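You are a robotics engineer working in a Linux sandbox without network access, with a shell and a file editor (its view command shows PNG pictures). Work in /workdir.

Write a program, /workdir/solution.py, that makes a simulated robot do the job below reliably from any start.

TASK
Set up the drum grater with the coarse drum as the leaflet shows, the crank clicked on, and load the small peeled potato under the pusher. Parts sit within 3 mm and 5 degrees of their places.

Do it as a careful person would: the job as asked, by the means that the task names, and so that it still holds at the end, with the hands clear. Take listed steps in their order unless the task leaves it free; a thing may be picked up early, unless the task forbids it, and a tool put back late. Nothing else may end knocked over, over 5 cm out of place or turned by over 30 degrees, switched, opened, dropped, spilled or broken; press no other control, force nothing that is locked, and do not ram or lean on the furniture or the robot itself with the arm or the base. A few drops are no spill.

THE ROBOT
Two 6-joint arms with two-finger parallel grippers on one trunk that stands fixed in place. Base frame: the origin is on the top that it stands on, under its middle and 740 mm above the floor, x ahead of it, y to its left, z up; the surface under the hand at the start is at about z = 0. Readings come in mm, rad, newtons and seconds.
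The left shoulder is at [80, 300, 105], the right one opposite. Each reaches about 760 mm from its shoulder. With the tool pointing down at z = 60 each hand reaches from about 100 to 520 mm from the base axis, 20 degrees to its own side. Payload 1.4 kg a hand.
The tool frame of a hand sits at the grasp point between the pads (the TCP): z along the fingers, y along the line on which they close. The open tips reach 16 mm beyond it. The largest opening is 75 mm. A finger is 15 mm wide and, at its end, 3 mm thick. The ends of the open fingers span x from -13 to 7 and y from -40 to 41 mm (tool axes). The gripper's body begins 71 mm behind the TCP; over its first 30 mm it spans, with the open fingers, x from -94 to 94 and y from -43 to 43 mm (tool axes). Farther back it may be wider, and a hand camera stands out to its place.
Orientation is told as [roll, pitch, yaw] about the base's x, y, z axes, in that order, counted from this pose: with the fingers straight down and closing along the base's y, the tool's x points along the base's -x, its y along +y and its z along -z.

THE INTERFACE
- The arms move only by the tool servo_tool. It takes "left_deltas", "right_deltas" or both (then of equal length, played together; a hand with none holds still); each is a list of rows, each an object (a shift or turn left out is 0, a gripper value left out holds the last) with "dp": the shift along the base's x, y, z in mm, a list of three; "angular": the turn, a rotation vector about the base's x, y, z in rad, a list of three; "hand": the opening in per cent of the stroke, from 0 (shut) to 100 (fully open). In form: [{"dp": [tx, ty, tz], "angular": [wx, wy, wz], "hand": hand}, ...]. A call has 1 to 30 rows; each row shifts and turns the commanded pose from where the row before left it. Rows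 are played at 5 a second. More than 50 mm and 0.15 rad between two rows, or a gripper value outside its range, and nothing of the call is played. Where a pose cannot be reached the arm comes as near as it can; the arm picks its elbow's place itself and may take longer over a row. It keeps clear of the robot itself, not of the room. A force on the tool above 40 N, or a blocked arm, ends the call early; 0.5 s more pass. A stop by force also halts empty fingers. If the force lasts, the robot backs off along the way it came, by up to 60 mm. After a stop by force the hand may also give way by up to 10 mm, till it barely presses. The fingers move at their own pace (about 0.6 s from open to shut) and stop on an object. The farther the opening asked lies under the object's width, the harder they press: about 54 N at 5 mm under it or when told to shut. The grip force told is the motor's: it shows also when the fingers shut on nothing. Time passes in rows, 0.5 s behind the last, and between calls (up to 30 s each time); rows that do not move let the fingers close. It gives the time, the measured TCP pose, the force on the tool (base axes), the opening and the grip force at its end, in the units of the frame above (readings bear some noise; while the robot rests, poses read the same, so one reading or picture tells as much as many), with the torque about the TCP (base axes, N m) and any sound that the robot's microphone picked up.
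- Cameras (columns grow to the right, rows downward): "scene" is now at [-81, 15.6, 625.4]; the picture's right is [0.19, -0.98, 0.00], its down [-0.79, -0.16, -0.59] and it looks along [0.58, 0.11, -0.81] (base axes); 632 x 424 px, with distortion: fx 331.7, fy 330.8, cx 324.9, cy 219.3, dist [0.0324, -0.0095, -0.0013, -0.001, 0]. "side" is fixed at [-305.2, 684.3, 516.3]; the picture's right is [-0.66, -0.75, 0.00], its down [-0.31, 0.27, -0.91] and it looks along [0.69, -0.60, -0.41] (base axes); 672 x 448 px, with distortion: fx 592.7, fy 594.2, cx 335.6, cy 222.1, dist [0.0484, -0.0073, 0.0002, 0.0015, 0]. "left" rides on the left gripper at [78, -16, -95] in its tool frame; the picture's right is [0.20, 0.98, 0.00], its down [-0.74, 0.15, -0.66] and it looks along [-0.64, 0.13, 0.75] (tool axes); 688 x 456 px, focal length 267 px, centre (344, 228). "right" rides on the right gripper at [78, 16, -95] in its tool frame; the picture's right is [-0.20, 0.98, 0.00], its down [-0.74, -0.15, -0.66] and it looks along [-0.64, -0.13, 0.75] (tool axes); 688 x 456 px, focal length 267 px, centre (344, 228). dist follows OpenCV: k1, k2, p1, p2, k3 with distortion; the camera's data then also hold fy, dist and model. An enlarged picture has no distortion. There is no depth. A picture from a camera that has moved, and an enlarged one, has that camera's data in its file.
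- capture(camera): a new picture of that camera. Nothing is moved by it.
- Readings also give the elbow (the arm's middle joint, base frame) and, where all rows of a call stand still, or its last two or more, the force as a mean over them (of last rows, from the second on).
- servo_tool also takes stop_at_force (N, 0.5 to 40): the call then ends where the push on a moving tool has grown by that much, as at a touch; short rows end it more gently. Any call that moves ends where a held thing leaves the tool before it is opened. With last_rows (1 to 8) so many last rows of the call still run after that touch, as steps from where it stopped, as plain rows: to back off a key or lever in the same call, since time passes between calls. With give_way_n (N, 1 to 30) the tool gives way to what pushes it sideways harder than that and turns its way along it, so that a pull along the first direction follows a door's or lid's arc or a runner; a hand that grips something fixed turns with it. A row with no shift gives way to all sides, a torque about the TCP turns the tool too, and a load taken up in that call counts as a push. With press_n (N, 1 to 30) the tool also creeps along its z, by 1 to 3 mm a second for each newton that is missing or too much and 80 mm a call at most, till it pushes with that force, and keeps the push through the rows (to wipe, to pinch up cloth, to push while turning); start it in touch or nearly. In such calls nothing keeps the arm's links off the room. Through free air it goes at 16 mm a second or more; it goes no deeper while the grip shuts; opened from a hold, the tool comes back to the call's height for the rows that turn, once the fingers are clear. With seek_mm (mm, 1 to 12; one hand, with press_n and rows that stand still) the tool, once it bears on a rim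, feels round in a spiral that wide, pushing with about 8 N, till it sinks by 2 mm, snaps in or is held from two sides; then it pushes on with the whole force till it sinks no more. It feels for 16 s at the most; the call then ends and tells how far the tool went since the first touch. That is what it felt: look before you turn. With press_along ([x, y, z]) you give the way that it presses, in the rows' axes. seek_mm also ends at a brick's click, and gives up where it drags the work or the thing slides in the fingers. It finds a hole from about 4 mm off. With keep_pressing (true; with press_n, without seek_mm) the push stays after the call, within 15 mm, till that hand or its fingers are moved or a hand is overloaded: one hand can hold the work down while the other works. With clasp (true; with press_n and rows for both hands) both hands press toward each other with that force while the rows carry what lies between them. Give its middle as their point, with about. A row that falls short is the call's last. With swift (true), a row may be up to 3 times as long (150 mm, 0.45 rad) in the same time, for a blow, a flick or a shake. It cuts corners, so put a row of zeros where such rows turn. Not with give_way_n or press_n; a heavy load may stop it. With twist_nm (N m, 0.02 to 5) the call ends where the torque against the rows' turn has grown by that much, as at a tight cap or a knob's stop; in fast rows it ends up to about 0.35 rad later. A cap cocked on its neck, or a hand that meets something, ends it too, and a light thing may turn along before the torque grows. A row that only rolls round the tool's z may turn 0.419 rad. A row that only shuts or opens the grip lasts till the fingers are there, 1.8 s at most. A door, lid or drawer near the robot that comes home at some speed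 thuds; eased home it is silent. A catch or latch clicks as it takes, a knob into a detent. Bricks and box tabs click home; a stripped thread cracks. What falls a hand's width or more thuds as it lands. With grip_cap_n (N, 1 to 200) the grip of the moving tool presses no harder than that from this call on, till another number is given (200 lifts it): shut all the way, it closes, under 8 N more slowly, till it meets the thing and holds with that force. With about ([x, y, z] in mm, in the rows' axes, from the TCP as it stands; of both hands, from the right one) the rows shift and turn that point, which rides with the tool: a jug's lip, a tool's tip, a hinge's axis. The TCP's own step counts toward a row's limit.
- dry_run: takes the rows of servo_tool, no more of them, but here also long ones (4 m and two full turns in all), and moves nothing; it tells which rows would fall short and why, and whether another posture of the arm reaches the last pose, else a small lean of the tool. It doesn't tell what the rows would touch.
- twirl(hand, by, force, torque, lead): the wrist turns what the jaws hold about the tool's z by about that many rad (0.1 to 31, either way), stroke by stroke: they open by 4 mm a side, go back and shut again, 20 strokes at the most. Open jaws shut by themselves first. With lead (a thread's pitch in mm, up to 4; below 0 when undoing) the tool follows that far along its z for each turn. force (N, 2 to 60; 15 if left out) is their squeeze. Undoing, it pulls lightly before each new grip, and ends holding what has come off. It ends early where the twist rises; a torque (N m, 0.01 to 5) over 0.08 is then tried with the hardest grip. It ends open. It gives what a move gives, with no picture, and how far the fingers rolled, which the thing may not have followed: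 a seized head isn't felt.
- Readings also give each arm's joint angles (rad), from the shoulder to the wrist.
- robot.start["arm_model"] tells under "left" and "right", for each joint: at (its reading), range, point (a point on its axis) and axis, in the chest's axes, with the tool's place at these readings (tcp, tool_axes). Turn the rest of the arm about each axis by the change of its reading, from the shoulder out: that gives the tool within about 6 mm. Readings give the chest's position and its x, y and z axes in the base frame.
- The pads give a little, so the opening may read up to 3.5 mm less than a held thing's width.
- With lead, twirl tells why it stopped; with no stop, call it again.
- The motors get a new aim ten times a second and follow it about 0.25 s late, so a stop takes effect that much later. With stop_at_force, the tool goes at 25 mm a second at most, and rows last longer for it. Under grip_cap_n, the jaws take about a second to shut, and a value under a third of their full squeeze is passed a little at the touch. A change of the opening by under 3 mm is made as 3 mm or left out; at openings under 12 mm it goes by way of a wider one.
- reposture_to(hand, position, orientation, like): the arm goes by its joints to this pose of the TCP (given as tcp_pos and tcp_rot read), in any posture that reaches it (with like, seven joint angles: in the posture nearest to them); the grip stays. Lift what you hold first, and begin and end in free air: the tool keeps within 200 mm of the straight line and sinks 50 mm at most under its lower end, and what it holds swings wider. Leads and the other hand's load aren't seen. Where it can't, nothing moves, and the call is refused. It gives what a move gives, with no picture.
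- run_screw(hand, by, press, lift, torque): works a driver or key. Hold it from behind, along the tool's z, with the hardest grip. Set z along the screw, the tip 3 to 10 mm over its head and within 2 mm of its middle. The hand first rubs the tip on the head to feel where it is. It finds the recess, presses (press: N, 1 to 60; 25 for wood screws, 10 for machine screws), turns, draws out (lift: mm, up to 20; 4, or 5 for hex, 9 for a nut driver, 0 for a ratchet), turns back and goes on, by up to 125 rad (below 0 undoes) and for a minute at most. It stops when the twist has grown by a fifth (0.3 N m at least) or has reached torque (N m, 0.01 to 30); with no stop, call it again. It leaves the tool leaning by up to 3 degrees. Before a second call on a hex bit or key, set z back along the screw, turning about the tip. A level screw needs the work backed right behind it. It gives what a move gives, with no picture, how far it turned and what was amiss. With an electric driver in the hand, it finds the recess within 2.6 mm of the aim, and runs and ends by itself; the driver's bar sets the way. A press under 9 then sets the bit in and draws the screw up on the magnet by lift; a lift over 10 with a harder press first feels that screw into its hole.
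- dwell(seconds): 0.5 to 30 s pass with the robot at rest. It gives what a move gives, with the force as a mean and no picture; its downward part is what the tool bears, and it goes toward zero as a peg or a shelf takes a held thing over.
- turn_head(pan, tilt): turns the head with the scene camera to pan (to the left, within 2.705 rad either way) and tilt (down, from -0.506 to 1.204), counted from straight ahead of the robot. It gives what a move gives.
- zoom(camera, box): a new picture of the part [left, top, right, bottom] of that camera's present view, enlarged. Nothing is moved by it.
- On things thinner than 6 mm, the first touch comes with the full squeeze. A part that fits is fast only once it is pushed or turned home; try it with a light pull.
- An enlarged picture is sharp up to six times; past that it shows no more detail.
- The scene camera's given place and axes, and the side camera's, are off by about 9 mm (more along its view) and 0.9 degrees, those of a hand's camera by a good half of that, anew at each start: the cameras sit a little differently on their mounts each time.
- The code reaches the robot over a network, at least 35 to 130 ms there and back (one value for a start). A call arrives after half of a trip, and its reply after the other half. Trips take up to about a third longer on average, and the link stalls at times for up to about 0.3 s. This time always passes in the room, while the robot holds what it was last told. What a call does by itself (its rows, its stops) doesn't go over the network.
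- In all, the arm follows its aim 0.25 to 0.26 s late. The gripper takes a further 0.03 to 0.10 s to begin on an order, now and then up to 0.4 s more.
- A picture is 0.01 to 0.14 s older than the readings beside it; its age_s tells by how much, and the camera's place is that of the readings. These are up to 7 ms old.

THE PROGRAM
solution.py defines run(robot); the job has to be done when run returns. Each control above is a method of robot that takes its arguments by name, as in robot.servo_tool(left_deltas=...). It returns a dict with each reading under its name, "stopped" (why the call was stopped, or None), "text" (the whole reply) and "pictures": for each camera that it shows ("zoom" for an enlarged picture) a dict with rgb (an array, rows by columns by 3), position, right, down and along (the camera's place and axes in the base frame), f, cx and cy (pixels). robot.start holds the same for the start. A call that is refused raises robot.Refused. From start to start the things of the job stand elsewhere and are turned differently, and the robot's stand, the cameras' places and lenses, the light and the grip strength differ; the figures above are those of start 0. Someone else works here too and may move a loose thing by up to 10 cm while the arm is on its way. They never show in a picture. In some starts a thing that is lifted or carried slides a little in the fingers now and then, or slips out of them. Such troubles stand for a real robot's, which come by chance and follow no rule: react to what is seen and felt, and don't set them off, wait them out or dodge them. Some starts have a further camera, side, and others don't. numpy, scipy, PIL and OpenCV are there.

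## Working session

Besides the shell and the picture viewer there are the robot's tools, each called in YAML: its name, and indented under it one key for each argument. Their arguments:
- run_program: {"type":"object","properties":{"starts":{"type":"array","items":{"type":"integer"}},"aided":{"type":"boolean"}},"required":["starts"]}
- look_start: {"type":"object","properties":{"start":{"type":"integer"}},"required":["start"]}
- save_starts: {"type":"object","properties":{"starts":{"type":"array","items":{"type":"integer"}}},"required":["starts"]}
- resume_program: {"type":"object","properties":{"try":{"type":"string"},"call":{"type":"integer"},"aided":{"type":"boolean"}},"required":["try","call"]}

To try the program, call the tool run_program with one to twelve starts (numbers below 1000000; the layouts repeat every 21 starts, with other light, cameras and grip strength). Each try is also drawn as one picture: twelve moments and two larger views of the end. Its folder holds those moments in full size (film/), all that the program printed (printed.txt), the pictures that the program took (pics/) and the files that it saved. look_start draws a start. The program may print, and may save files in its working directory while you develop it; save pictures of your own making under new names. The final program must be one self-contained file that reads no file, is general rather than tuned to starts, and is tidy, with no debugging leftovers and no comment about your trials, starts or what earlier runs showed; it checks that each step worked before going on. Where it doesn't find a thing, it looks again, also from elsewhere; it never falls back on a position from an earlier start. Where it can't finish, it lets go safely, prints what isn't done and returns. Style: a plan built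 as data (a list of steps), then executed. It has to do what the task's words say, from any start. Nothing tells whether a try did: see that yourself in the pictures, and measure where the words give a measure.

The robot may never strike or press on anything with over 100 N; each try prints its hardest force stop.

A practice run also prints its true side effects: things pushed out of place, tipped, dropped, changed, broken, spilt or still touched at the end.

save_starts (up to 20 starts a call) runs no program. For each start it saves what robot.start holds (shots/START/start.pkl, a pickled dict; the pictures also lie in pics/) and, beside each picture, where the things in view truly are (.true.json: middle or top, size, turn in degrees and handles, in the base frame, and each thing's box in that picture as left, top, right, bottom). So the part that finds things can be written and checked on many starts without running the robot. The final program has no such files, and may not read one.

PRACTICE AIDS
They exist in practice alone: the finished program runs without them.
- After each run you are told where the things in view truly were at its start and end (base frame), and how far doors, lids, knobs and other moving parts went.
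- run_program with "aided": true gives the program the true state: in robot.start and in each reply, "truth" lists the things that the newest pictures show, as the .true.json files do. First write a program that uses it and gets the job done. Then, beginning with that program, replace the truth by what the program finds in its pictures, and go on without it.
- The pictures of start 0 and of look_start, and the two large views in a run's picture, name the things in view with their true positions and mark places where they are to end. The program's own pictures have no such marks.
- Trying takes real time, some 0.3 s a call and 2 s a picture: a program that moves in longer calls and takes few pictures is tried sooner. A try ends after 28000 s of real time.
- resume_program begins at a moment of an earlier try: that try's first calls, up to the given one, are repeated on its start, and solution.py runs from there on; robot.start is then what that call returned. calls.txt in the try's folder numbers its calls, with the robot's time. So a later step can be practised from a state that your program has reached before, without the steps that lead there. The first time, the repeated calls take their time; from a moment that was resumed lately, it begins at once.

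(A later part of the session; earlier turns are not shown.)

```bash
cd /workdir; cat src/j_job.py
```

```text
# ----------------------------------------------------------------------------
# Skills
# ----------------------------------------------------------------------------

# Postures that keep the right arm out of the head's view; the second bares what the first hides.
PARKED = np.array([[-1.65, -0.1, 1.55, 1.3, 0, 0], [-2.35, 0.25, 1.25, 1.4, 0, 0]])
WAITING = np.array([-0.95, -0.3, 1.45, 1.35, 0, 0])    # with a part in the hand, over the table
SQUEEZE = {'potato': 5}
EMPTY = 1.2                     # shut fingers that hold nothing read less than this
BASE_YAW = -90 * DEG            # the drum's side to the left, the crank's to the right, the pin's to the robot
BASE_REACH = (255, 320)         # how far ahead both hands get at all sides of the grater
SLIDING = slack((3, 1.2, 3), (2.5, 5, 2.5))
# Where a part is offered, try after try, beside the place at which its seat is seen.
PECKS = [(0, 0), (0, 0), (1.4, 0), (-1.4, 0), (0, 1.4), (0, -1.4), (1.8, 1.8), (-1.8, -1.8), (1.8, -1.8), (-1.8, 1.8)]


class Job:
    def __init__(self, robot):
        self.body = Body(robot)
        self.sight, self.arms = Sight(self.body), self.body.arms
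        self.grips, self.exits, self.watchers = {}, {}, []
        self.origins, self.goes, self.is_clicked = [], 0, False

    # Moving about

    def obstacles(self, arm, *apart):
        other = self.arms[OTHER[arm.side]]
        things = [*self.sight.things, *self.sight.cradles.values(), *FEET, TRUNK, other.hand, other.links]
        return [t for t in things if t is not arm.held and t not in apart]

    def travel(self, arm, q):
        path = Space(arm, self.obstacles(arm)).route(arm.q, q)
        if path is None:
            raise Trouble('the %s arm finds no free way' % arm.side)
        for posture in path:
            self.body.play({arm: arm.along_joints(posture)})

    def park(self, *arms, posture=0):
        for arm in arms:
            q = (WAITING if arm.held else PARKED[posture]) * (-SIDE[arm.side], 1, 1, 1, 1, 1)
            if np.abs(q - arm.q).max() > 0.1:
                self.travel(arm, q)

    def unfold(self):
        """Raises both hands clear of whatever lies under them, and swings them aside."""
        paths = {}
        for arm in self.arms.values():
            H = arm.hand.T
            across = np.cross(Z, unit((H[:3, 3] - column(arm.side)) * [1, 1, 0]))
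            if H[2, 3] < 200:
                paths[arm] = arm.along_line(nudged(H, np.concatenate([(220 - H[2, 3]) * Z, -0.45 * across])), 14)
        if paths:
            self.body.play(paths)
        self.body.play({arm: arm.along_joints(PARKED[0] * (-SIDE[side], 1, 1, 1, 1, 1))
                        for side, arm in self.arms.items()})
        self.sight.calibrate_hands()

    def tidy_up(self):
        """Frees both hands from whatever they were at, and parks them; a part that is well held stays in its hand."""
        self.watchers = []
        for arm in sorted(self.arms.values(), key=lambda a: a.held is None):
            if arm.held:
                self.withdraw(arm)
            if arm in self.grips and not arm.held:
                self.body.relax(arm)
                self.body.fingers([arm], self.grips.pop(arm).opening, 20)
            self.leave(arm)
        for arm in sorted(self.arms.values(), key=lambda a: a.held is not None):
            self.park(arm)
        for arm in self.arms.values():
            if arm.held and (self.goes > 1 or not succeeds(self.check_hold, arm)):
                succeeds(self.set_aside, arm)

    def take_stock(self):
        """Looks over the whole table; while a part is missing, again with the arms elsewhere, then from the hands."""
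        self.tidy_up()
        self.sight.survey()
        if self.sight.missing():
            self.park(*self.arms.values(), posture=1)
            self.sight.survey()
        if 'potato' in self.sight.missing() and self.is_on('crank') and not self.is_on('pusher'):
            succeeds(self.peek)
        for _ in range(4):
            self.park(*self.arms.values())
            if self.sight.missing():
                succeeds(self.look_about)
        self.park(*self.arms.values())
        self.is_clicked = self.is_clicked and self.is_on('crank')

    # Looking

    def see(self, things, arm):
        """Looks at things from a hand and from the head, and makes sure that they are where they were."""
        around = [t for t in self.sight.things if t not in things
                  and (t.name in ('board', 'base') or on_seat(t) and t.name != 'potato')]
        arms = [*self.watchers, arm]
        cameras = [self.sight.head, *(a.camera for a in arms)]
        if any(np.linalg.norm(a.hand.slack[:3], 2) > 5 for a in arms):
            self.sight.look(things, cameras, around, wide=True)
        self.sight.look(things, cameras, around)

    def vantages(self, arm, spot, slopes, *more_obstacles):
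        """Free postures in which a hand's camera looks past its fingers at a spot, downward by these many degrees."""
        eyes = np.array([frame(spot, rot(a * DEG * Z) @ rot(b * DEG * Y) @ X, Z) @ turn(c * DEG * Z) @ pose(-back * Z)
                         for a in range(0, 360, 15) for b in slopes for c in range(0, 360, 30) for back in (210, 280)])
        glances = np.array([turn(np.array(angles) * DEG) for angles in ((-22, 0, 0), (-8, 35, 0), (-8, -35, 0))])
        q, room = inverse(arm.side, (eyes[:, None] @ glances).reshape(-1, 4, 4) @ inv(arm.camera.local))
        q = q[room > 0.25]
        q = q[::len(q) // 500 + 1]
        return q[Space(arm, [*self.obstacles(arm), *more_obstacles]).clearance(q) > 35] if len(q) else q

    def look_about(self):
        """Searches with a free hand's camera where the table has been seen least well."""
        def news(arm, q):
            screens = [t for t in self.sight.scenery() if t not in (arm.hand, arm.links)] + arm.ghost(q)[:1]
            shown = self.sight.coverage(arm.camera, forward(arm.side, q) @ arm.camera.local, screens)
            return (shown * self.sight.unseen ** 2).sum()

        choices = []
        for arm in filter(lambda a: not a.held, self.arms.values()):
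            q, room = inverse(arm.side, forward(arm.side, Space.random.uniform(Q_LOW, Q_HIGH, (150000, 6))))
            eyes = forward(arm.side, q) @ arm.camera.local
            is_over = (np.abs(eyes[:, :3, 3] - (280, 0, 400)) < (200, 450, 70)).all(1) & (eyes[:, 2, 2] < -0.75)
            q = q[is_over & (room > 0.2)][:300]
            choices += [(arm, posture) for posture in q[Space(arm, self.obstacles(arm)).clearance(q) > 40]]
        arm, q = max(choices, key=lambda choice: news(*choice))
        LOG.append('news %.1f of %d' % (news(arm, q), len(choices)))  # DEV
        self.travel(arm, q)
        self.sight.seek(arm.camera)

    def peek(self):
        """Looks for the potato down the hopper with a hand's camera, for the head sees too little of it."""
        housing = self.sight['housing']
        mouth = apply(housing.T, at(z=156))
        choices = [(arm, q) for arm in self.arms.values() for q in self.vantages(arm, mouth, (75, 85))
                   if not hidden_by(arm.ghost(q)[:1], apply(forward(arm.side, q), arm.camera.local[:3, 3]),
                                    circle(mouth, 35, Z, 8)).any()]
        arm, q = min(choices, key=lambda choice: np.linalg.norm(choice[1] - choice[0].q))
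        self.travel(arm, q)
        self.see([housing], arm)
        self.sight.is_seated('potato', self.sight.close_up(arm.camera, [housing]))

    def watch(self, arm, end):
        """Brings the idle hand to where its camera sees from the side how a held part meets its seat."""
        idle, thing, seat = self.arms[OTHER[arm.side]], arm.held, SEATS[arm.held.name]
        parent, head = self.sight[seat.on], self.sight.head.T[:3, 3]
        mouth = apply(parent.T, apply(seat.local, seat.lead) - seat.touch * seat.way)
        q = self.vantages(idle, mouth, (0, 15, 30, 45), *arm.ghost(arm.solve(end)))
        marks = np.vstack([apply(t.T, t.shape.skin(12)) for t in (thing, parent)])
        marks = marks[np.argsort(np.linalg.norm(marks - mouth, axis=1))[:70]]
        screens = [t for t in self.sight.scenery() if t not in (thing, parent, idle.hand, idle.links)]

        def worth(posture):
            eye = apply(forward(idle.side, posture), idle.camera.local[:3, 3])
            own = idle.ghost(posture)
            shown = 1 - hidden_by(screens + own[:1], eye, marks).mean() - hidden_by(own, head, marks).mean()
            aside = np.linalg.norm(np.cross(unit(eye - mouth), unit(head - mouth)))
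            return shown * aside ** 2 - 0.0005 * np.linalg.norm(eye - mouth) - 0.03 * np.linalg.norm(posture - idle.q)

        best = max(q, key=worth, default=None)
        LOG.append('watch %.2f of %d' % (worth(best) if len(q) else 0, len(q)))  # DEV
        if len(q) and worth(best) > 0.15 and succeeds(self.travel, idle, best):
            self.watchers = [idle]

    def check_hold(self, arm, *others):
        """Looks how the part lies in the fingers, for it may have slid."""
        loosen(arm.held, SLIDING, at())
        self.see([arm.held, *others], arm)

    # Handling

    def reach(self, arm, thing, grip, within=1.6):
        """Brings the fingers to their places on a thing, by eye."""
        self.body.fingers([arm], grip.opening, 20)
        expected = thing.centre
        arm.tried.append(thing.T @ grip.local)
        self.travel(arm, arm.solve(thing.T @ grip.local @ pose(-grip.back * Z)))
        self.grips[arm], self.exits[arm] = grip, [arm.hand.T]
        self.see([thing], arm)
        surprise = np.linalg.norm(thing.centre - expected)
        if surprise > 22:
            raise Trouble('the %s lies otherwise than it seemed' % thing.name)
        rest = apply(thing.T @ grip.local, hand_skin(arm.side, int(grip.opening))[1])
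        if clearance(rest, self.obstacles(arm, thing), 0) < 1.5 + 0.3 * min(surprise, 12):
            raise Trouble('the %s hand has no room at the %s' % (arm.side, thing.name))
        spare = 0
        for back in (grip.back - 12, 0, 0):
            T = thing.T @ grip.local @ pose(-back * Z)
            if gap(arm.hand.T, T @ pose(-spare * Z))[0] < within:
                break
            if self.body.settle(arm, T @ pose(-spare * Z)) > 2.2 and not back:
                spare = 1.5
                self.body.line(arm, arm.hand.T @ pose(-6 * Z), 3)
                if self.body.settle(arm, T @ pose(-spare * Z)) > 5:
                    raise Trouble('the %s hand is held off the %s' % (arm.side, thing.name))
            self.see([thing], arm)
        arm.tried.pop()

    def close_on(self, arm, thing, grip, force):
        self.body.fingers([arm], 0, force)
        LOG.append('opening %.1f' % arm.opening)  # DEV
        leeway = 11 if arm.tried else 5
        if not max(grip.width - leeway, EMPTY) < arm.opening < min(grip.width + leeway, grip.opening - 2):
            arm.tried.append(arm.hand.T)
            raise Trouble('the fingers did not close on the %s' % thing.name)

    def pick(self, arm, thing, grip, may_return=True):
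        self.reach(arm, thing, grip)
        self.close_on(arm, thing, grip, SQUEEZE.get(thing.name, 200))
        self.origins, self.goes, self.exits[arm] = [thing.T] * may_return, 0, [shifted(arm.hand.T, LIFT * Z)]
        thing.attach(arm.hand)
        thing.slack, arm.held = slack(2, 8) * (not may_return), thing
        self.leave(arm)
        self.check_hold(arm)

    def leave(self, arm):
        """Takes a hand out into free air by the way that it came."""
        for T in self.exits.pop(arm, ()):
            self.body.line(arm, T, 5, partly=True)

    def let_go(self, arm, parent=None):
        thing, arm.held = arm.held, None
        if thing:
            thing.attach(parent)
            thing.slack = np.zeros((6, 6))
            loosen(thing, slack(2, 2.5))
        self.exits[arm] = [arm.hand.T @ pose(-self.grips[arm].back * Z)]
        self.body.relax(arm)
        self.body.fingers([arm], self.grips.pop(arm).opening, 20)
        self.leave(arm)

    def as_held(self, arm):
        return self.grips[arm]._replace(local=inv(arm.held.local))

    def hand_over(self, giver, posture, grip):
        """Holds a part out, and has the other hand take it."""
        thing, taker = giver.held, self.arms[OTHER[giver.side]]
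        self.travel(giver, posture)
        self.check_hold(giver)
        self.watchers = [giver]
        self.reach(taker, thing, grip)
        self.close_on(taker, thing, grip, SQUEEZE.get(thing.name, 200))
        self.watchers, self.exits[taker], taker.held = [], [], thing
        self.let_go(giver, taker.hand)
        self.park(giver)
        self.check_hold(taker)

    def put_down(self, arm, T):
        """Sets the held part down at T; if it cannot be seen in the fingers, the hand feels its way from higher up."""
        thing = arm.held
        self.travel(arm, arm.solve(shifted(T, LIFT * Z) @ inv(thing.local)))
        height = 7 if succeeds(self.check_hold, arm) else 30
        self.exits[arm] = [arm.hand.T]
        self.body.settle(arm, shifted(T, height * Z) @ inv(thing.local))
        lead = apply(thing.local, thing.shape.centre)
        self.body.advance(arm, shifted(T, -6 * Z) @ inv(thing.local), -Z, lead, lambda left: 2, lambda left: 0.5)
        self.let_go(arm)
        self.sight.forget(thing)
        self.park(arm)

    def withdraw(self, arm):
        """Draws the held part back into free air, unless it has left the fingers or sticks on its seat."""
        thing = arm.held
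        self.body.fingers([arm], 0, SQUEEZE.get(thing.name, 200))
        LOG.append('opening %.1f' % arm.opening)  # DEV
        if arm.opening < EMPTY:
            arm.held, arm.tried = None, []
            return self.sight.forget(thing)
        for T in self.exits.pop(arm, ()):
            way = unit(T[:3, 3] - arm.hand.T[:3, 3])
            if self.body.advance(arm, T, way, at(), lambda left: 8, lambda left: 0.3) > 12:
                self.let_go(arm)
                return self.sight.forget(thing)

    def set_aside(self, arm):
        """Sets the held part down: where it was, else steadily on a free spot, else there as it hangs in the hand."""
        thing, spots = arm.held, self.free_spots(arm.held)
        corners = np.vstack([apply(thing.local, thing.shape.corners), finger_skin(round(arm.opening)) + 3 * Z])
        hanging = np.array([pose(spot + corners[:, 2].max() * Z, rot(yaw * DEG * Z) @ TOOL_DOWN) @ thing.local
                            for spot in spots for yaw in range(0, 360, 30)])
        steady, obstacles = rest_poses(thing.name, spots).reshape(-1, 4, 4), self.obstacles(arm)
        choices = [(variants(thing.name, T), 0) for T in self.origins]
        for poses, price in choices + [(poses, crowding(thing.name, poses, obstacles)) for poses in (steady, hanging)]:
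            cost = price + prospects(arm, thing.name, [self.as_held(arm)], poses, LIFT * Z, obstacles, 0.2)[:, 0]
            if np.isfinite(cost.min()):
                return self.put_down(arm, poses[cost.argmin()])
< truncated lines 287-299 >
...p.linalg.norm(spot - s) > 130 for s in spots)
                spots += [spot] * bool(is_new and self.sight.is_bare(spot, radius))
        homes = [apply(T, thing.shape.centre) for T in (self.origins if thing.parent else [thing.T])]
        return spots + [at(*p[:2], self.sight.level(p)) for p in homes if thing.name not in CRADLES or not spots]

    def itinerary(self, thing, strict):
        obstacles = {arm: self.obstacles(arm, thing) for arm in self.arms.values()}
        return Itinerary(thing, self.sight[SEATS[thing.name].on].T, obstacles, lambda: self.free_spots(thing), strict)

    def take_up(self, thing):
        """Picks a part up by the grip that best leads to its seat: with less room to spare, or anyhow, if need be."""
        self.sight.note_cradle(thing)
        for strict in (1.0, 0.6, 0.2):
            cost, arm, grip, start = self.itinerary(thing, strict).first_grip()
            if np.isfinite(cost):
                thing.attach(None, start)
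                return self.pick(arm, thing, grip)
        ways = functools.partial(grips, thing.name, with_odd=True)
        arm, grip = self.approach(thing, ways, variants(thing.name, thing.T), LIFT * Z, strict=0.3)
        self.pick(arm, thing, grip, may_return=False)

    def fetch(self, name):
        """Gets a part into a hand in such a way that it can go to its seat; gives the arm."""
        for _ in range(8):
            thing, arm = self.sight[name], next((arm for arm in self.arms.values() if arm.held), None)
            if arm is None:
                self.take_up(thing)
                continue
            legs = (self.itinerary(thing, strict).next_leg(arm, self.as_held(arm)) for strict in (1.0, 0.5))
            _, kind, *where = next((leg for leg in legs if np.isfinite(leg[0])), (np.inf, None))
            if not kind:
                self.goes = 2
                arm.tried += [T @ inv(thing.local) for T in self.origins]
                raise Trouble('the %s lies askew in the fingers' % name)
            if kind == 'seat':
                self.goes += 1
                return arm
            if kind == 'pass':
                self.hand_over(arm, *where)
            else:
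                self.put_down(arm, *where)
                self.take_stock()
        raise Trouble('no grip on the %s leads to its place' % name)

    def free_hands(self, keep=None):
        """Sets down whatever is held, but for the part of this name."""
        for arm in self.arms.values():
            if arm.held and arm.held.name != keep:
                self.set_aside(arm)
                self.take_stock()

    def insert(self, arm, backer=None):
        """Lines the held part up with its seat by eye, and feels it in; against a backer, till it clicks."""
        thing = arm.held
        seat, parent = SEATS[thing.name], self.sight[SEATS[thing.name].on]
        ends, extra, back = goals(thing.name, parent.T)
        cost = prospects(arm, thing.name, [self.as_held(arm)], ends, back, self.obstacles(arm), 0.3)[:, 0] + extra
        if not np.isfinite(cost.min()):
            raise Trouble('the %s lies askew in the fingers' % thing.name)
        end = inv(parent.T) @ ends[cost.argmin()]

        def hand_at(distance):
            return parent.T @ shifted(end, (seat.short - distance) * seat.way) @ inv(thing.local)

        def lead():
            return apply(thing.local, seat.lead)

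        def limit(distance):
            return seat.push if (distance < over + 7 if backer else over - 1 < distance < entry - 5) else seat.nudge

        arm.tried.append(hand_at(seat.short))
        self.travel(arm, arm.solve(hand_at(seat.clear + STAND_OFF)))
        self.exits[arm] = [arm.hand.T]
        if not backer and seat.play < 2:
            self.watch(arm, hand_at(seat.short))
        self.check_hold(arm, parent)
        across, over = np.eye(3)[seat.way == 0], 18 if backer else 0 if seat.short else 5
        entry, clicks = seat.touch - seat.short + over, self.body.clicks
        for peck in PECKS[:None if seat.play < 2 else 2]:
            aside, way = parent.T[:3, :3] @ (peck @ across), parent.T[:3, :3] @ seat.way
            for distance in (5, 5, 5) if any(peck) else (10, 5, 5, 5):
                self.body.settle(arm, shifted(hand_at(seat.touch + distance), aside), lead(), way)
                self.see([thing, parent], arm)
                T = shifted(hand_at(seat.touch + distance), aside)
                off = np.linalg.norm(np.cross(apply(T, lead()) - apply(arm.hand.T, lead()), way))
                LOG.append('off %.1f %.1f' % (off, gap(T, arm.hand.T)[1] / DEG))  # DEV
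                if distance < 10 and off < 1.0 and gap(T, arm.hand.T)[1] < 1.5 * DEG:
                    break
            left = self.body.advance(arm, shifted(hand_at(seat.short - over), aside), way, lead(), limit,
                                     lambda d: 1.0 if d > entry - 4 else 0.3, backer) - over
            LOG.append('left %.1f' % left)  # DEV
            self.body.relax(*filter(None, (arm, backer)))
            if self.body.clicks > clicks if backer else left < max(4, 0.3 * (seat.touch - seat.short)):
                return
            self.body.line(arm, shifted(arm.hand.T, (left + seat.short - seat.touch - 8) * way), 4)
            self.check_hold(arm, parent)
        raise Trouble('the %s does not go in' % thing.name)

    def approach(self, thing, ways, poses, travel, sides=SIDE, strict=1.0):
        """The best arm and way of those given to take hold of a part; the part is turned to suit it."""
        costs = {side: prospects(self.arms[side], thing.name, ways(side), poses, travel,
                                 self.obstacles(self.arms[side], thing), strict) for side in sides}
        side = min(sides, key=lambda s: costs[s].min())
        if not np.isfinite(costs[side].min()):
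            for arm in self.arms.values():
                arm.tried = []
            if not thing.parent:
                self.sight.refute(thing, thing.T)
            raise Trouble('no hand gets at the %s' % thing.name)
        start, k = np.unravel_index(costs[side].argmin(), costs[side].shape)
        thing.attach(thing.parent, poses[start])
        return self.arms[side], ways(side)[k]

    def bear_on(self, thing, sides=SIDE):
        """Brings the fingertips of a hand just before the place where a part is pushed home; gives the arm."""
        way = thing.parent.T[:3, :3] @ SEATS[thing.name].way
        arm, grip = self.approach(thing, functools.partial(pushes, thing.name), variants(thing.name, thing.T),
                                  max(0, miss(thing)[0]) * way, sides)
        self.reach(arm, thing, grip._replace(local=shifted(grip.local, -6 * way @ thing.T[:3, :3])))
        self.exits[arm].insert(0, arm.hand.T)
        return arm

    def push(self, arm, thing, force, backer=None):
        """Pushes a part along its way with the fingertips till it goes no farther."""
        way, short = thing.parent.T[:3, :3] @ SEATS[thing.name].way, max(0, miss(thing)[0])
        lead = apply(inv(arm.hand.T), apply(thing.T, self.grips[arm].point) - 6 * way)
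        spare = 4 + 0.35 * force
        left = self.body.advance(arm, shifted(arm.hand.T, (6 + short + spare) * way), way, lead,
                                 lambda d: force, lambda d: 0.7, backer)
        thing.local = shifted(thing.local, np.clip(short + spare - left, 0, short) * SEATS[thing.name].way)
        reseat(thing, 0.7, 2.5)

    def brace_drum(self):
        """Bears on the drum's rim, so that the drum stays in while the crank is pushed on; gives the arm."""
        backer = self.bear_on(self.sight['drum'], ['left'])
        self.push(backer, self.sight['drum'], 2)
        return backer

    # The steps

    def base_way(self, base):
        """Poses through which the base can slide and turn to stand well for the work."""
        others = [t for t in (*self.sight.things, *FEET, TRUNK) if base not in t.lineage()]
        here, yaw = base.T[:3, 3], yaw_of(base.T)
        rim = base.shape.solids[0].corners[:24] * (1, 1, 0)
        rim = np.concatenate([np.linspace(rim, np.roll(rim, 1, 0), 7).reshape(-1, 3)[::2] + h * Z for h in (5, 30)])

        def room(poses):
            points = apply(np.array(poses), rim).reshape(-1, 3)
            heights = np.min([t.shape.height_over(apply(inv(t.T), points)) for t in others], 0)
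            return heights.reshape(len(poses), -1).min(1)

        def leg(a, b, yaw_a, yaw_b):
            count = int(max(np.linalg.norm(b - a) / 9, abs(yaw_b - yaw_a) / (9 * DEG))) + 1
            return [pose(a + t * (b - a), rot((yaw_a + t * (yaw_b - yaw_a)) * Z))
                    for t in np.arange(1, count + 1) / count]

        grid = here + np.array([at(x, y) for x in range(-120, 121, 8) for y in range(-104, 105, 8)])
        free = room([pose(spot, rot(BASE_YAW * Z)) for spot in grid])
        cost = (np.abs(grid[:, 0] - np.clip(grid[:, 0], *BASE_REACH)) + 3 * np.maximum(0, 22 - free)
                + 0.15 * np.linalg.norm(grid - here, axis=1) + np.where(free > 6, 0, 1e3))
        there, swing = grid[cost.argmin()], wrap(BASE_YAW - yaw)
        if abs(swing) < 12 * DEG and np.linalg.norm(there - here) < 28:
            return []
        best, least = None, room([base.T])[0] - 1
        for pivot in grid[np.argsort(cdist(grid, [here, there]).sum(1))][:400:3]:
            for end in (yaw + swing, yaw + swing - math.copysign(2 * math.pi, swing))[:1 + (abs(swing) > 2.4)]:
                turning = leg(pivot, pivot, yaw, end)
                way = leg(here, pivot, yaw, yaw) + turning + leg(pivot, there, end, end)
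                worth = min(room(turning).min(), 16) - 0.12 * len(way)
                if (best is None or worth > best[0]) and room(way).min() > min(least, 5):
                    best = worth, way
        if best is None:
            raise Trouble('there is no room to turn the base')
        return best[1]

    def set_base(self, name):
        """Slides the base round by its post, most of its weight taken off."""
        base = self.sight[name]
        for _ in range(5):
            way, choices = self.base_way(base), []
            if not way:
                return
            for side, arm in self.arms.items():
                ways = [g for g in grips('base', side) if g.local[2, 2] < -0.75]
                cost = prospects(arm, 'base', ways, np.array([base.T] + way), at(), self.obstacles(arm, base))
                for grip, along in zip(ways, cost.T):
                    count = int(np.cumprod(np.isfinite(along)).sum())
                    choices.append((count - 0.5 * along[:count].max(initial=0), count, side, grip))
            _, count, side, grip = max(choices, key=lambda choice: choice[0])
            if count < 2:
                raise Trouble('no hand can take the base by its post')
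            arm = self.arms[side]
            self.reach(arm, base, grip, 2.5)
            self.close_on(arm, base, grip, 200)
            held = inv(base.T) @ arm.hand.T
            lift = wrench_at(arm.hand.T, apply(base.T, at(35)), 7 * Z)
            try:
                self.body.drag(arm, [T @ held for T in way[:count - 1] + way[count - 2:count - 1]],
                               lift * (1, 1, 1, 0, 0, 0), [0, 1, 5], np.array([12, 12, 1200]))
            finally:
                T = arm.hand.T @ inv(held)
                base.local = pose(T[:3, 3] * (1, 1, 0), rot(yaw_of(T) * Z))
                loosen(base, level_slack(4, 4))
            self.let_go(arm)
            self.see([base], arm)
            self.park(arm)
        raise Trouble('the base does not come round')

    def fit(self, name):
        """Puts a part on its seat."""
        arm = self.fetch(name)
        thing, seat = arm.held, SEATS[name]
        self.insert(arm)
        self.let_go(arm, self.sight[seat.on])
        if name == 'potato':
            self.sight.forget(thing)
            return self.peek()
        if seat.way[2]:
            thing.local = shifted(thing.local, miss(thing)[0] * seat.way)
        reseat(thing, 0.5, 2.5)
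        self.see([thing, thing.parent], arm)

    def push_home(self, name):
        thing = self.sight[name]
        arm = self.bear_on(thing)
        self.push(arm, thing, SEATS[name].push)
        self.body.relax(arm)
        self.leave(arm)
        self.see([thing, thing.parent], arm)

    def slide_on_crank(self, name):
        """Pushes the crank on by its knob, against the other hand."""
        arm = self.fetch(name)
        crank = arm.held
        self.insert(arm, self.brace_drum())
        self.is_clicked = True
        self.let_go(arm, self.sight['housing'])
        self.sight.forget(crank)

    def click_crank(self, name):
        """Pushes the crank's hub with the fingertips, against the other hand, till it clicks or will go no farther."""
        backer, crank, clicks = self.brace_drum(), self.sight[name], self.body.clicks
        arm = self.bear_on(crank, ['right'])
        self.push(arm, crank, SEATS[name].push + 4, backer)
        self.body.relax(arm, backer)
        self.leave(arm)
        self.see([crank, crank.parent], arm)
        self.is_clicked = self.body.clicks > clicks or miss(crank)[0] < 1.2

    def hang_crank(self, name):
        """Takes the knob lightly and brings it under the shaft; a little past, for the drum's play springs back."""
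        crank, seat = self.sight[name], SEATS[name]
        past = turn(math.copysign(1.8 * DEG, -apply(crank.local, KNOB)[1]) * X)

        def home():
            return crank.parent.T @ shifted(seat.local @ past, -miss(crank)[0] * seat.way)

        def swing():
            return apply(home(), KNOB) - apply(crank.T, KNOB)

        def ways(side):
            return [grip for grip in grips(name, side) if grip.point is KNOB and abs(grip.local[1, 1]) > 0.45]

        arm, grip = self.approach(crank, ways, crank.T[None], swing())
        self.reach(arm, crank, grip)
        self.close_on(arm, crank, grip, 6)
        for _ in range(3):
            self.see([crank, crank.parent], arm)
            LOG.append('knob off %.1f' % miss(crank)[1])  # DEV
            if np.linalg.norm(swing()) < 1.3:
                break
            self.body.settle(arm, shifted(arm.hand.T, swing()))
            crank.attach(crank.parent, home())
            loosen(crank, slack(0, (3, 0, 0)))
        self.let_go(arm)
        self.see([crank, crank.parent], arm)

    # What has been reached

    def base_stands(self, name):
        base = self.sight.get(name)
        return bool(base) and (any(thing.parent is base for thing in self.sight.things) or not self.base_way(base))

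    def is_on(self, name):
        return self.sight.is_on(name)

    def is_home(self, name):
        return self.is_on(name) and miss(self.sight[name])[0] < (4 if name == 'pusher' else 2)

    def is_in_line(self, name):
        return self.is_on(name) and miss(self.sight[name])[1] < (3.2 if name == 'crank' else 2.3)

    def has_clicked(self, name):
        return self.is_clicked
```

```bash
cd /workdir; sed -n 284,302p src/j_job.py; cat src/k_plan.py; cat src/i_grasp.py
```

```text
            cost = price + prospects(arm, thing.name, [self.as_held(arm)], poses, LIFT * Z, obstacles, 0.2)[:, 0]
            if np.isfinite(cost.min()):
                return self.put_down(arm, poses[cost.argmin()])
        raise Trouble('there is no place to set the %s down' % thing.name)

    def free_spots(self, thing):
        """A few places, far apart, where a thing can be set down: first with room for it to lie, then to stand."""
        half, spots = np.sort(thing.shape.half), []
        others = [t for t in (*self.sight.things, *FEET, TRUNK) if t is not thing and t.name != 'board']
        grid = [at(x, y) for x in range(110, 440, 25) for y in range(-480, 481, 25)]
        grid = np.array([spot + self.sight.level(spot) * Z for spot in grid])
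        room = np.min([t.shape.height_over(apply(inv(t.T), grid + 15 * Z), 200) for t in others], 0)
        order = np.argsort(-np.minimum(room, 120) + 0.1 * np.abs(grid[:, 1]))
        for radius in (np.linalg.norm(half[1:]) + 8, np.linalg.norm(half[:2]) + 8):
            for spot in grid[order[room[order] > radius]]:
                is_new = len(spots) < 5 and all(np.linalg.norm(spot - s) > 130 for s in spots)
                spots += [spot] * bool(is_new and self.sight.is_bare(spot, radius))
        homes = [apply(T, thing.shape.centre) for T in (self.origins if thing.parent else [thing.T])]
        return spots + [at(*p[:2], self.sight.level(p)) for p in homes if thing.name not in CRADLES or not spots]
# ----------------------------------------------------------------------------
# The plan
# ----------------------------------------------------------------------------

# What a step is to do, how, with which part, how that is told, how often it is tried,
# and whether the later steps can go on without it.
Step = collections.namedtuple('Step', 'aim skill part is_done tries can_wait')
PLAN = [
    Step('turn the base to face the hands', Job.set_base, 'base', Job.base_stands, 4, True),
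    Step('set the bowl on the base', Job.fit, 'bowl', Job.is_on, 9, False),
    Step('centre the bowl in its ring', Job.fit, 'bowl', Job.is_in_line, 2, True),
    Step('set the housing on the post', Job.fit, 'housing', Job.is_on, 9, False),
    Step('press the housing down', Job.push_home, 'housing', Job.is_home, 2, True),
    Step('start the pin in its hole', Job.fit, 'pin', Job.is_on, 9, False),
    Step('push the pin home', Job.push_home, 'pin', Job.is_home, 4, True),
    Step('slide the coarse drum in', Job.fit, 'drum', Job.is_on, 9, False),
    Step('push the drum home', Job.push_home, 'drum', Job.is_home, 4, True),
    Step('push the crank on the shaft', Job.slide_on_crank, 'crank', Job.is_on, 9, False),
    Step('click the crank home', Job.click_crank, 'crank', Job.has_clicked, 3, True),
    Step('hang the crank straight down', Job.hang_crank, 'crank', Job.is_in_line, 3, True),
    Step('load the potato', Job.fit, 'potato', Job.is_on, 9, False),
    Step('set the pusher in the hopper', Job.fit, 'pusher', Job.is_on, 9, False),
    Step('ease the pusher down on the potato', Job.push_home, 'pusher', Job.is_home, 1, True),
]


def run(robot):
    job, tries = Job(robot), collections.Counter()
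    succeeds(job.unfold)
    while any(succeeds(job.take_stock) for _ in range(4)):
        open_steps = [step for step in PLAN if not step.is_done(job, step.part)]
        step = next((s for s in open_steps if tries[s] < s.tries or not s.can_wait), None)
        if step is None or tries[step] == step.tries:
            break
        tries[step] += 1
        if succeeds(job.free_hands, step.part) and succeeds(step.skill, job, step.part):
            for arm in job.arms.values():
                arm.shy, arm.tried = 0.0, []
    succeeds(job.free_hands)
    for step in PLAN:
        if not step.is_done(job, step.part):
            print('Not done: %s.' % step.aim)
# ----------------------------------------------------------------------------
# Choosing how to hold a part
# ----------------------------------------------------------------------------

def round_pinches(point, axis, width, depths, step=30):
    return [(point, T[:3, :3] @ np.roll(axis, 1), width, depths) for T in spins(axis, step, 180)]


def skewed(point, across, width, axes, degrees):
    """Pinches that are some degrees off the faces; the part comes square as the fingers shut."""
    return [(point, rot(a * DEG * axis) @ across, width, (9.5,)) for axis in axes for a in (-degrees, degrees)]


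# Where a part can be pinched: the point, the line of closing, the width, and how far toward the tips it lies.
PINCHES = {
    'base': [(at(45, 0, 66), X, 49.4, (-4,)), (at(45, 0, 66), Y, 47.4, (-4,))],
    'bowl': [(at(48, 0, 36), unit((1, 0, -0.14)), 2, (0,))],
    'housing': [(at(z=z), across, width, (-4, 3)) for z in (110, 125, 140) for across, width in ((X, 58), (Y, 54))]
    + [(at(x, 0, 62), Y, 63.4, (0,)) for x in (-22, 0, 22)],
    'pin': [(at(9), Y, 18, (4, 7, 9.5)), (at(6), Y, 18, (9.5,)), (at(52), Y, 7.1, (9.5,)), (at(60), Y, 7.1, (9.5,))],
    'drum': [(at(4), Y, 59, (1, 5)), (at(45), Y, 52.6, (3,))],
    'crank': round_pinches(KNOB, X, 21.8, (5, 9), 15) + [(at(20.7, 0, -26), X, 5.3, (7,))],
    'potato': [(at(), rot(a * DEG * X) @ Y, 42.5, (6, 8)) for a in (-14, -7, 0, 7, 14)],
    'pusher': round_pinches(at(z=69), Z, 29.6, (0, 4), 15)
    + [(at(z=26), X, 49.2, (2,)), (at(z=26), Y, 45.4, (2,))],
}
# More such places, good only for getting a part out of a tight corner.
ODD_PINCHES = {
    'bowl': skewed(at(48, 0, 40), X, 5, [Y, Z], 15),
    'housing': [pinch for z, across, width in ((16, X, 54), (16, Y, 52), (112, Y, 58), (140, Y, 58), (140, X, 62))
                for pinch in skewed(at(z=z), across, width, [np.cross(across, Z), Z], 15)]
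    + [pinch for x in (-30, 28) for pinch in skewed(at(x, 0, 62), Y, 66, [X, Z], 15)],
    'pin': [(at(x), Y, 7.1, (9.5, 11, 12.3)) for x in (26, 32, 44, 56, 68)]
    + [pinch for x, width in ((8, 21.5), (36, 11), (62, 11)) for a in (18, 36)
       for pinch in skewed(at(x), Y, width, [Z], a)],
    'drum': [(at(96), Y, 11.6, (7,))] + [pinch for x in (22, 68) for pinch in skewed(at(x), Y, 56, [Z], 15)],
    'crank': round_pinches(at(10), X, 22, (9,), 15) + round_pinches(KNOB + 8 * X, X, 21.8, (9,), 15)
    + [(at(12), X, 23.8, (9,)), (at(37, 0, -52), X, 37.9, (9,))] + [(at(20.7, 0, z), X, 5.3, (9,)) for z in (-20, -33)],
    'potato': round_pinches(at(), X, 43, (9,), 15),
    'pusher': round_pinches(at(z=56), Z, 17.6, (9,), 15) + [(at(z=12), X, 49.2, (9,)), (at(z=12), Y, 45.4, (9,))],
}
# The directions that may point up when a part is set down.
STEADY = {'bowl': [Z], 'housing': [Z, X], 'pin': [Z], 'drum': [X], 'crank': [Y, -Y], 'potato': [Z],
          'pusher': [Z]}
SPARE = {'bowl': 26, 'base': 26, 'pin': 20, 'crank': 14}    # how much wider than the part the fingers open
# Where the fingertips push a part home, and their opening.
PUSHES = {'pin': (at(), 0), 'drum': (at(), 49), 'crank': (at(24), 0), 'housing': (at(z=156), 47),
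          'pusher': (at(z=74), 0)}
LIFT, STAND_OFF = 45.0, 18.0
HANDOVER, REGRASP = 3.0, 14.0    # what it costs to pass a part to the other hand, and to set it down on the way
# A hand's pose in a part's frame, with how far behind it the hand is well clear of the part.
Grip = collections.namedtuple('Grip', 'local point width opening back cost')


def hand_gap(side, opening, G, shape):
    """How clear a hand at G stays of a shape."""
    points = np.concatenate(hand_skin(side, opening))
    return min(shape.height_over(apply(G, points), 12).min(),
               hand_shape(side, opening).height_over(apply(inv(G), shape.skin(6)), 12).min())


@functools.lru_cache(maxsize=None)
def grips(name, side, with_odd=False):
    """The ways in which a hand can close on a part, as poses in the part's frame."""
    shape, found = SHAPES[name], []
    for point, across, width, depths in PINCHES[name] + ODD_PINCHES.get(name, []) * with_odd:
        opening = int(min(STROKE, width + SPARE.get(name, 14 if with_odd else 20)))
        first = unit(np.cross(across, (0.6, 0.8, 0) if across[2] ** 2 > 0.5 else Z))
        for T, sign, depth in itertools.product(spins(across, 10), (1, -1), depths):
            G = frame(point, T[:3, :3] @ first, sign * across) @ pose(at(1.5 - 0.3 * depth, 0, -depth))
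            if hand_gap(side, int(width + 3), G, shape) > -0.6 and all(
                    hand_gap(side, opening, G @ pose(-back * Z), shape) > 4 for back in (-3, 20, 40)):
                x, y, z = apply(inv(G), shape.skin(6)).T
                nearest = (z + np.maximum(0, -x - 4))[(x < 20) & (np.abs(y) < opening / 2 + 20)].min()
                found.append(Grip(G, point, width, opening, max(48, 34 - nearest), 0.1 * max(depth, 0)))
    return found


@functools.lru_cache(maxsize=None)
def pushes(name, side):
    """The ways in which the fingertips can bear on a part to push it home."""
    (point, opening), seat = PUSHES[name], SEATS[name]
    way, found = seat.way @ seat.local[:3, :3], []
    straight = frame(at(), way, Y)
    rolls = spins(Z, {'crank': 15, 'housing': 90, 'pusher': 15}.get(name, 360))
    corners = Shape(*finger_solids(opening)).corners
    for roll, ahead, aside in itertools.product(rolls, range(-30, 61, 10), range(-45, 46, 15) if opening == 0 else [0]):
        G = straight @ roll @ turn(-ahead * DEG * Y) @ turn(aside * DEG * X)
        placed = apply(G, corners)
        leading = placed[placed @ way > (placed @ way).max() - 0.5]
        G = shifted(G, point - (leading.min(0) + leading.max(0)) / 2)
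        if all(hand_gap(side, opening, shifted(G, -back * way), SHAPES[name]) > 0.6 * back for back in (2, 8)):
            found.append(Grip(G, point, opening, opening, 40, 5 * (1 - G[:3, 2] @ way)))
    return found


def prospects(arm, name, ways, poses, travel, obstacles, strict=1.0):
    """The cost of each way to hold a part at each of its poses, where it also has to travel straight.

    Poses of the hand at which something has just gone wrong cost more.
    """
    batch = 4000 // len(ways) + 1
    if len(poses) > batch:
        return np.vstack([prospects(arm, name, ways, poses[k:k + batch], travel, obstacles, strict)
                          for k in range(0, len(poses), batch)])
    H = poses[:, None] @ np.array([way.local for way in ways])
    stops = np.array([H, H @ np.array([pose(-way.back * Z) for way in ways]), shifted(H, travel)])
    q, room = inverse(arm.side, stops)
    room = room.min(0)
    lever = poses[:, None, :3, :3] @ np.array([SHAPES[name].centre - way.point for way in ways])[..., None]
    twist = WEIGHTS[name] * np.abs((np.cross(lever[..., 0], Z) * H[..., :3, 1]).sum(-1))
    cost = np.where(room > 0.07 * strict, 0.15 / np.maximum(room, 0.01) + twist / 40, np.inf)
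    cost += np.array([way.cost for way in ways])
    failures = sum(np.linalg.norm((H - T) * [60, 60, 60, 1], axis=(-2, -1)) < 45 for T in arm.tried)
    cost += np.where(failures < 3, 5 * failures, np.inf)
    others, shy = [o for o in obstacles if o.name != arm.side + ' foot'], strict * arm.shy
    for opening, width in {(way.opening, way.width) for way in ways}:
        alike = np.array([(way.opening, way.width) == (opening, width) for way in ways])
        fingers, rest = hand_skin(arm.side, int(opening))
        fingers, shut = fingers + Z, finger_skin(int(width)) + Z
        for k, points, least in ((0, rest, 6), (0, fingers, 1.5), (0, shut, 1.5), (0, None, 8), (1, rest, 6),
                                 (1, fingers, 3), (1, None, 8), (2, rest, 6), (2, None, 8)):
            open_ = np.isfinite(cost) & alike
            if not open_.any():
                break
            if points is None:
                links = link_centres(arm.side, q[k][open_])
                own = own_clearance(apply(stops[k][open_], np.vstack([fingers, rest])), links) - shy
                clear = np.minimum(clearance(links[:, 1:], others, shy + BERTH, LINK_RADII[1:]), own)
            else:
                clear = clearance(apply(stops[k][open_], points), obstacles, shy)
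            tight = 1 / np.maximum(clear, 0.1)
            price = 0.8 * max(least, 3) * tight + (points is rest and not k) * (13 * tight) ** 2
            cost[open_] += np.where(clear > least * strict, price, np.inf)
    return cost


def goals(name, parent_pose):
    """The poses at which a part may be let go on its seat, their costs, and the way back from them."""
    seat = SEATS[name]
    way = parent_pose[:3, :3] @ seat.way
    T = shifted(parent_pose @ seat.local, -seat.short * way)
    back = -(seat.clear - seat.short + STAND_OFF) * way
    if name == 'crank':
        angles = np.arange(-110, 111, 10) * DEG
        return np.array([T @ turn(a * X) for a in angles]), np.abs(angles), back
    return variants(name, T), np.zeros(len(variants(name, T))), back


def rest_poses(name, spots):
    """The poses in which a part can be set down at these spots, each with some of its variants."""
    return np.array([variants(name, resting(SHAPES[name], up, spot, yaw * DEG))[::3] for spot in spots
                     for up in STEADY[name] for yaw in range(0, 360, 360 if name in ('bowl', 'potato') else 20)])


def crowding(name, poses, obstacles):
    """What it costs to set a part down at these poses, for coming near other things."""
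    room = clearance(apply(shifted(poses, 12 * Z), SHAPES[name].skin(20)), obstacles, 0)
    return np.where(room > 0, 2 * np.maximum(0, 8 - room), np.inf)


class Itinerary:
    """How a part can get to its seat: in one hand, from hand to hand, or set down on the way.

    obstacles holds what each arm has to keep clear of, and spots() gives the free places on the table.
    """

    def __init__(self, thing, parent_pose, obstacles, spots, strict):
        self.thing, self.name, self.obstacles, self.spots, self.strict = thing, thing.name, obstacles, spots, strict
        self.goals, self.other = goals(thing.name, parent_pose), dict(itertools.permutations(obstacles))
        self.ways = {arm: grips(thing.name, arm.side) for arm in obstacles}
        self.last = {arm: self.direct(arm, self.ways[arm], strict) for arm in obstacles}

    def costs(self, arm, ways, poses):
        return prospects(arm, self.name, ways, poses, LIFT * Z, self.obstacles[arm], self.strict)

    def direct(self, arm, ways, strict):
        """The cost of seating the part from each grip; more where the hand's camera would not see the seat."""
        (ends, extra, back), seat = self.goals, SEATS[self.name]
        cameras = np.array([way.local for way in ways]) @ camera_mount(arm.side)
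        x, y, z = apply(inv(cameras), [seat.lead + 20 * seat.way @ seat.local[:3, :3]])[:, 0].T
        cost = prospects(arm, self.name, ways, ends, back, self.obstacles[arm], strict) + extra[:, None]
        return cost.min(0) + 3 * ((np.abs(x) > 1.15 * z) | (np.abs(y) > 0.75 * z))

    def offers(self):
        """For each arm, postures in which it can hold a part out, and their costs."""
        turns, found = Rotation.random(450, random_state=1).as_matrix(), {}
        poses = np.array([pose(spot, R) for spot in itertools.product((230, 310, 390), (-130, 0, 130), (210, 310))
                          for R in turns])
        for arm, obstacles in self.obstacles.items():
            q, room = inverse(arm.side, poses)
            cost = 0.15 / np.maximum(room, 0.01) + poses[:, 2, 3] / 300
            best = np.argsort(cost)[:700]
            best = best[(room[best] > 0.2) & (Space(arm, obstacles).clearance(q[best]) > 36)]
            found[arm] = q[best], cost[best]
        return found

    def takes(self, taker, grip):
        """The grips that a hand can add to the other's, and their costs from there on."""
        turns, last, found = variants(self.name, np.eye(4)), self.last[taker], []
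        giver = hand_shape(OTHER[taker.side], grip.opening)
        turns = turns[::len(turns) // 13 + 1]
        for k in np.argsort(last)[:min(50, np.isfinite(last).sum())]:
            way = self.ways[taker][k]
            points = np.vstack([*hand_skin(taker.side, way.opening), finger_skin(way.opening)[::2]])
            poses = inv(grip.local) @ turns @ way.local
            poses = np.array([poses, poses @ pose(-25 * Z), shifted(poses, 25 * Z)])
            apart = giver.height_over(apply(poses, points).reshape(-1, 3), 30).reshape(3, len(turns), -1).min((0, 2))
            found += [(last[k] + 30 / mm, way._replace(local=T @ way.local, point=apply(T, way.point)))
                      for T, mm in zip(turns, apart) if mm > 5 + 4 * self.strict]
        return sorted(found, key=lambda take: take[0])[:120]

    def handover(self, giver, grip):
        """The cost of passing the part on from this grip, the giver's posture for it, and the taker's grip."""
        taker, best = self.other[giver], (np.inf, None, None)
        takes = self.takes(taker, grip)
        if not takes or not len(self.offers[giver][0]):
            return best
        postures, price = self.offers[giver]
        poses = forward(giver.side, postures) @ inv(grip.local)
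        room = inverse(taker.side, poses[:, None] @ np.array([way.local for _, way in takes]))[1]
        sums = HANDOVER + price[:, None] + [cost for cost, _ in takes]
        rough = np.where(room > 0.15, sums + 0.15 / np.maximum(room, 0.01), np.inf)
        for i in np.argsort(rough.min(1))[:40]:
            k = rough[i].argmin()
            if rough[i, k] + 1.5 >= best[0]:
                break
            there = [t for t in self.obstacles[taker] if t not in (giver.hand, giver.links)]
            there += giver.ghost(postures[i], grip.width)
            if clearance(apply(poses[i], self.thing.shape.skin(14)), there[:-2], 0) > 30:
                cost = prospects(taker, self.name, [takes[k][1]], poses[i, None], at(), there, self.strict)[0, 0]
                best = min(best, (sums[i, k] + cost, postures[i], takes[k][1]), key=lambda choice: choice[0])
        return best

    def rests(self):
        """Poses in which the part can be set down, and the cost from each on, with one more such stop at most."""
        rests, onward = rest_poses(self.name, self.spots()), self.last
        between = {arm: self.costs(arm, ways, rests.reshape(-1, 4, 4)).reshape(*rests.shape[:2], -1)
                   for arm, ways in self.ways.items()}
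        price = REGRASP + crowding(self.name, rests[:, 0], set.intersection(*map(set, self.obstacles.values())))
        for _ in range(2):
            after = np.min([(cost + onward[arm]).min((1, 2)) for arm, cost in between.items()], 0) + price
            onward = {arm: np.minimum(self.last[arm], (cost + after[:, None, None]).min((0, 1)))
                      for arm, cost in between.items()}
        return rests.reshape(-1, 4, 4), np.repeat(after, rests.shape[1])

    def by_table(self, arm, ways):
        """The cost of going on by the table from each grip, and the pose at which the part is set down."""
        poses, after = self.rests
        cost = self.costs(arm, ways, poses) + after[:, None]
        return cost.min(0), poses[cost.argmin(0)]

    def first_grip(self):
        """The cost of the best way, its first arm and grip, and the part's pose turned to suit that grip."""
        starts = variants(self.name, self.thing.T)
        first = {arm: self.costs(arm, ways, starts) for arm, ways in self.ways.items()}
        onward = {arm: last.copy() for arm, last in self.last.items()}

        def least(arm):
            return (first[arm] + onward[arm]).min()

        for arm in first:
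            for k in np.argsort(first[arm].min(0))[:24]:
                if first[arm][:, k].min() + HANDOVER + 4 + self.last[self.other[arm]].min() < min(map(least, first)):
                    onward[arm][k] = min(onward[arm][k], self.handover(arm, self.ways[arm][k])[0])
        if min(map(least, first)) > 2 * REGRASP and any(np.isfinite(cost).any() for cost in first.values()):
            onward = {arm: np.minimum(onward[arm], self.by_table(arm, self.ways[arm])[0]) for arm in first}
        arm = min(first, key=least)
        start, k = np.unravel_index((first[arm] + onward[arm]).argmin(), first[arm].shape)
        LOG.append(np.round((first[arm].min(), first[arm][start, k], onward[arm][k], self.last[arm][k]), 1))  # DEV
        return least(arm), arm, self.ways[arm][k], starts[start]

    def next_leg(self, arm, grip):
        """The cost and kind of the best way on for a held part, with the giver's posture and the grip, or the pose."""
        best = self.direct(arm, [grip], 0.3)[0], 'seat'
        if best[0] > HANDOVER + 4 + self.last[self.other[arm]].min():
            cost, *meeting = self.handover(arm, grip)
            best = min(best, (cost, 'pass', *meeting), key=lambda leg: leg[0])
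        if best[0] > 2 * REGRASP:
            costs, poses = self.by_table(arm, [grip])
            best = min(best, (costs[0], 'rest', poses[0]), key=lambda leg: leg[0])
        LOG.append('%s %.1f' % best[1::-1])  # DEV
        return best
```

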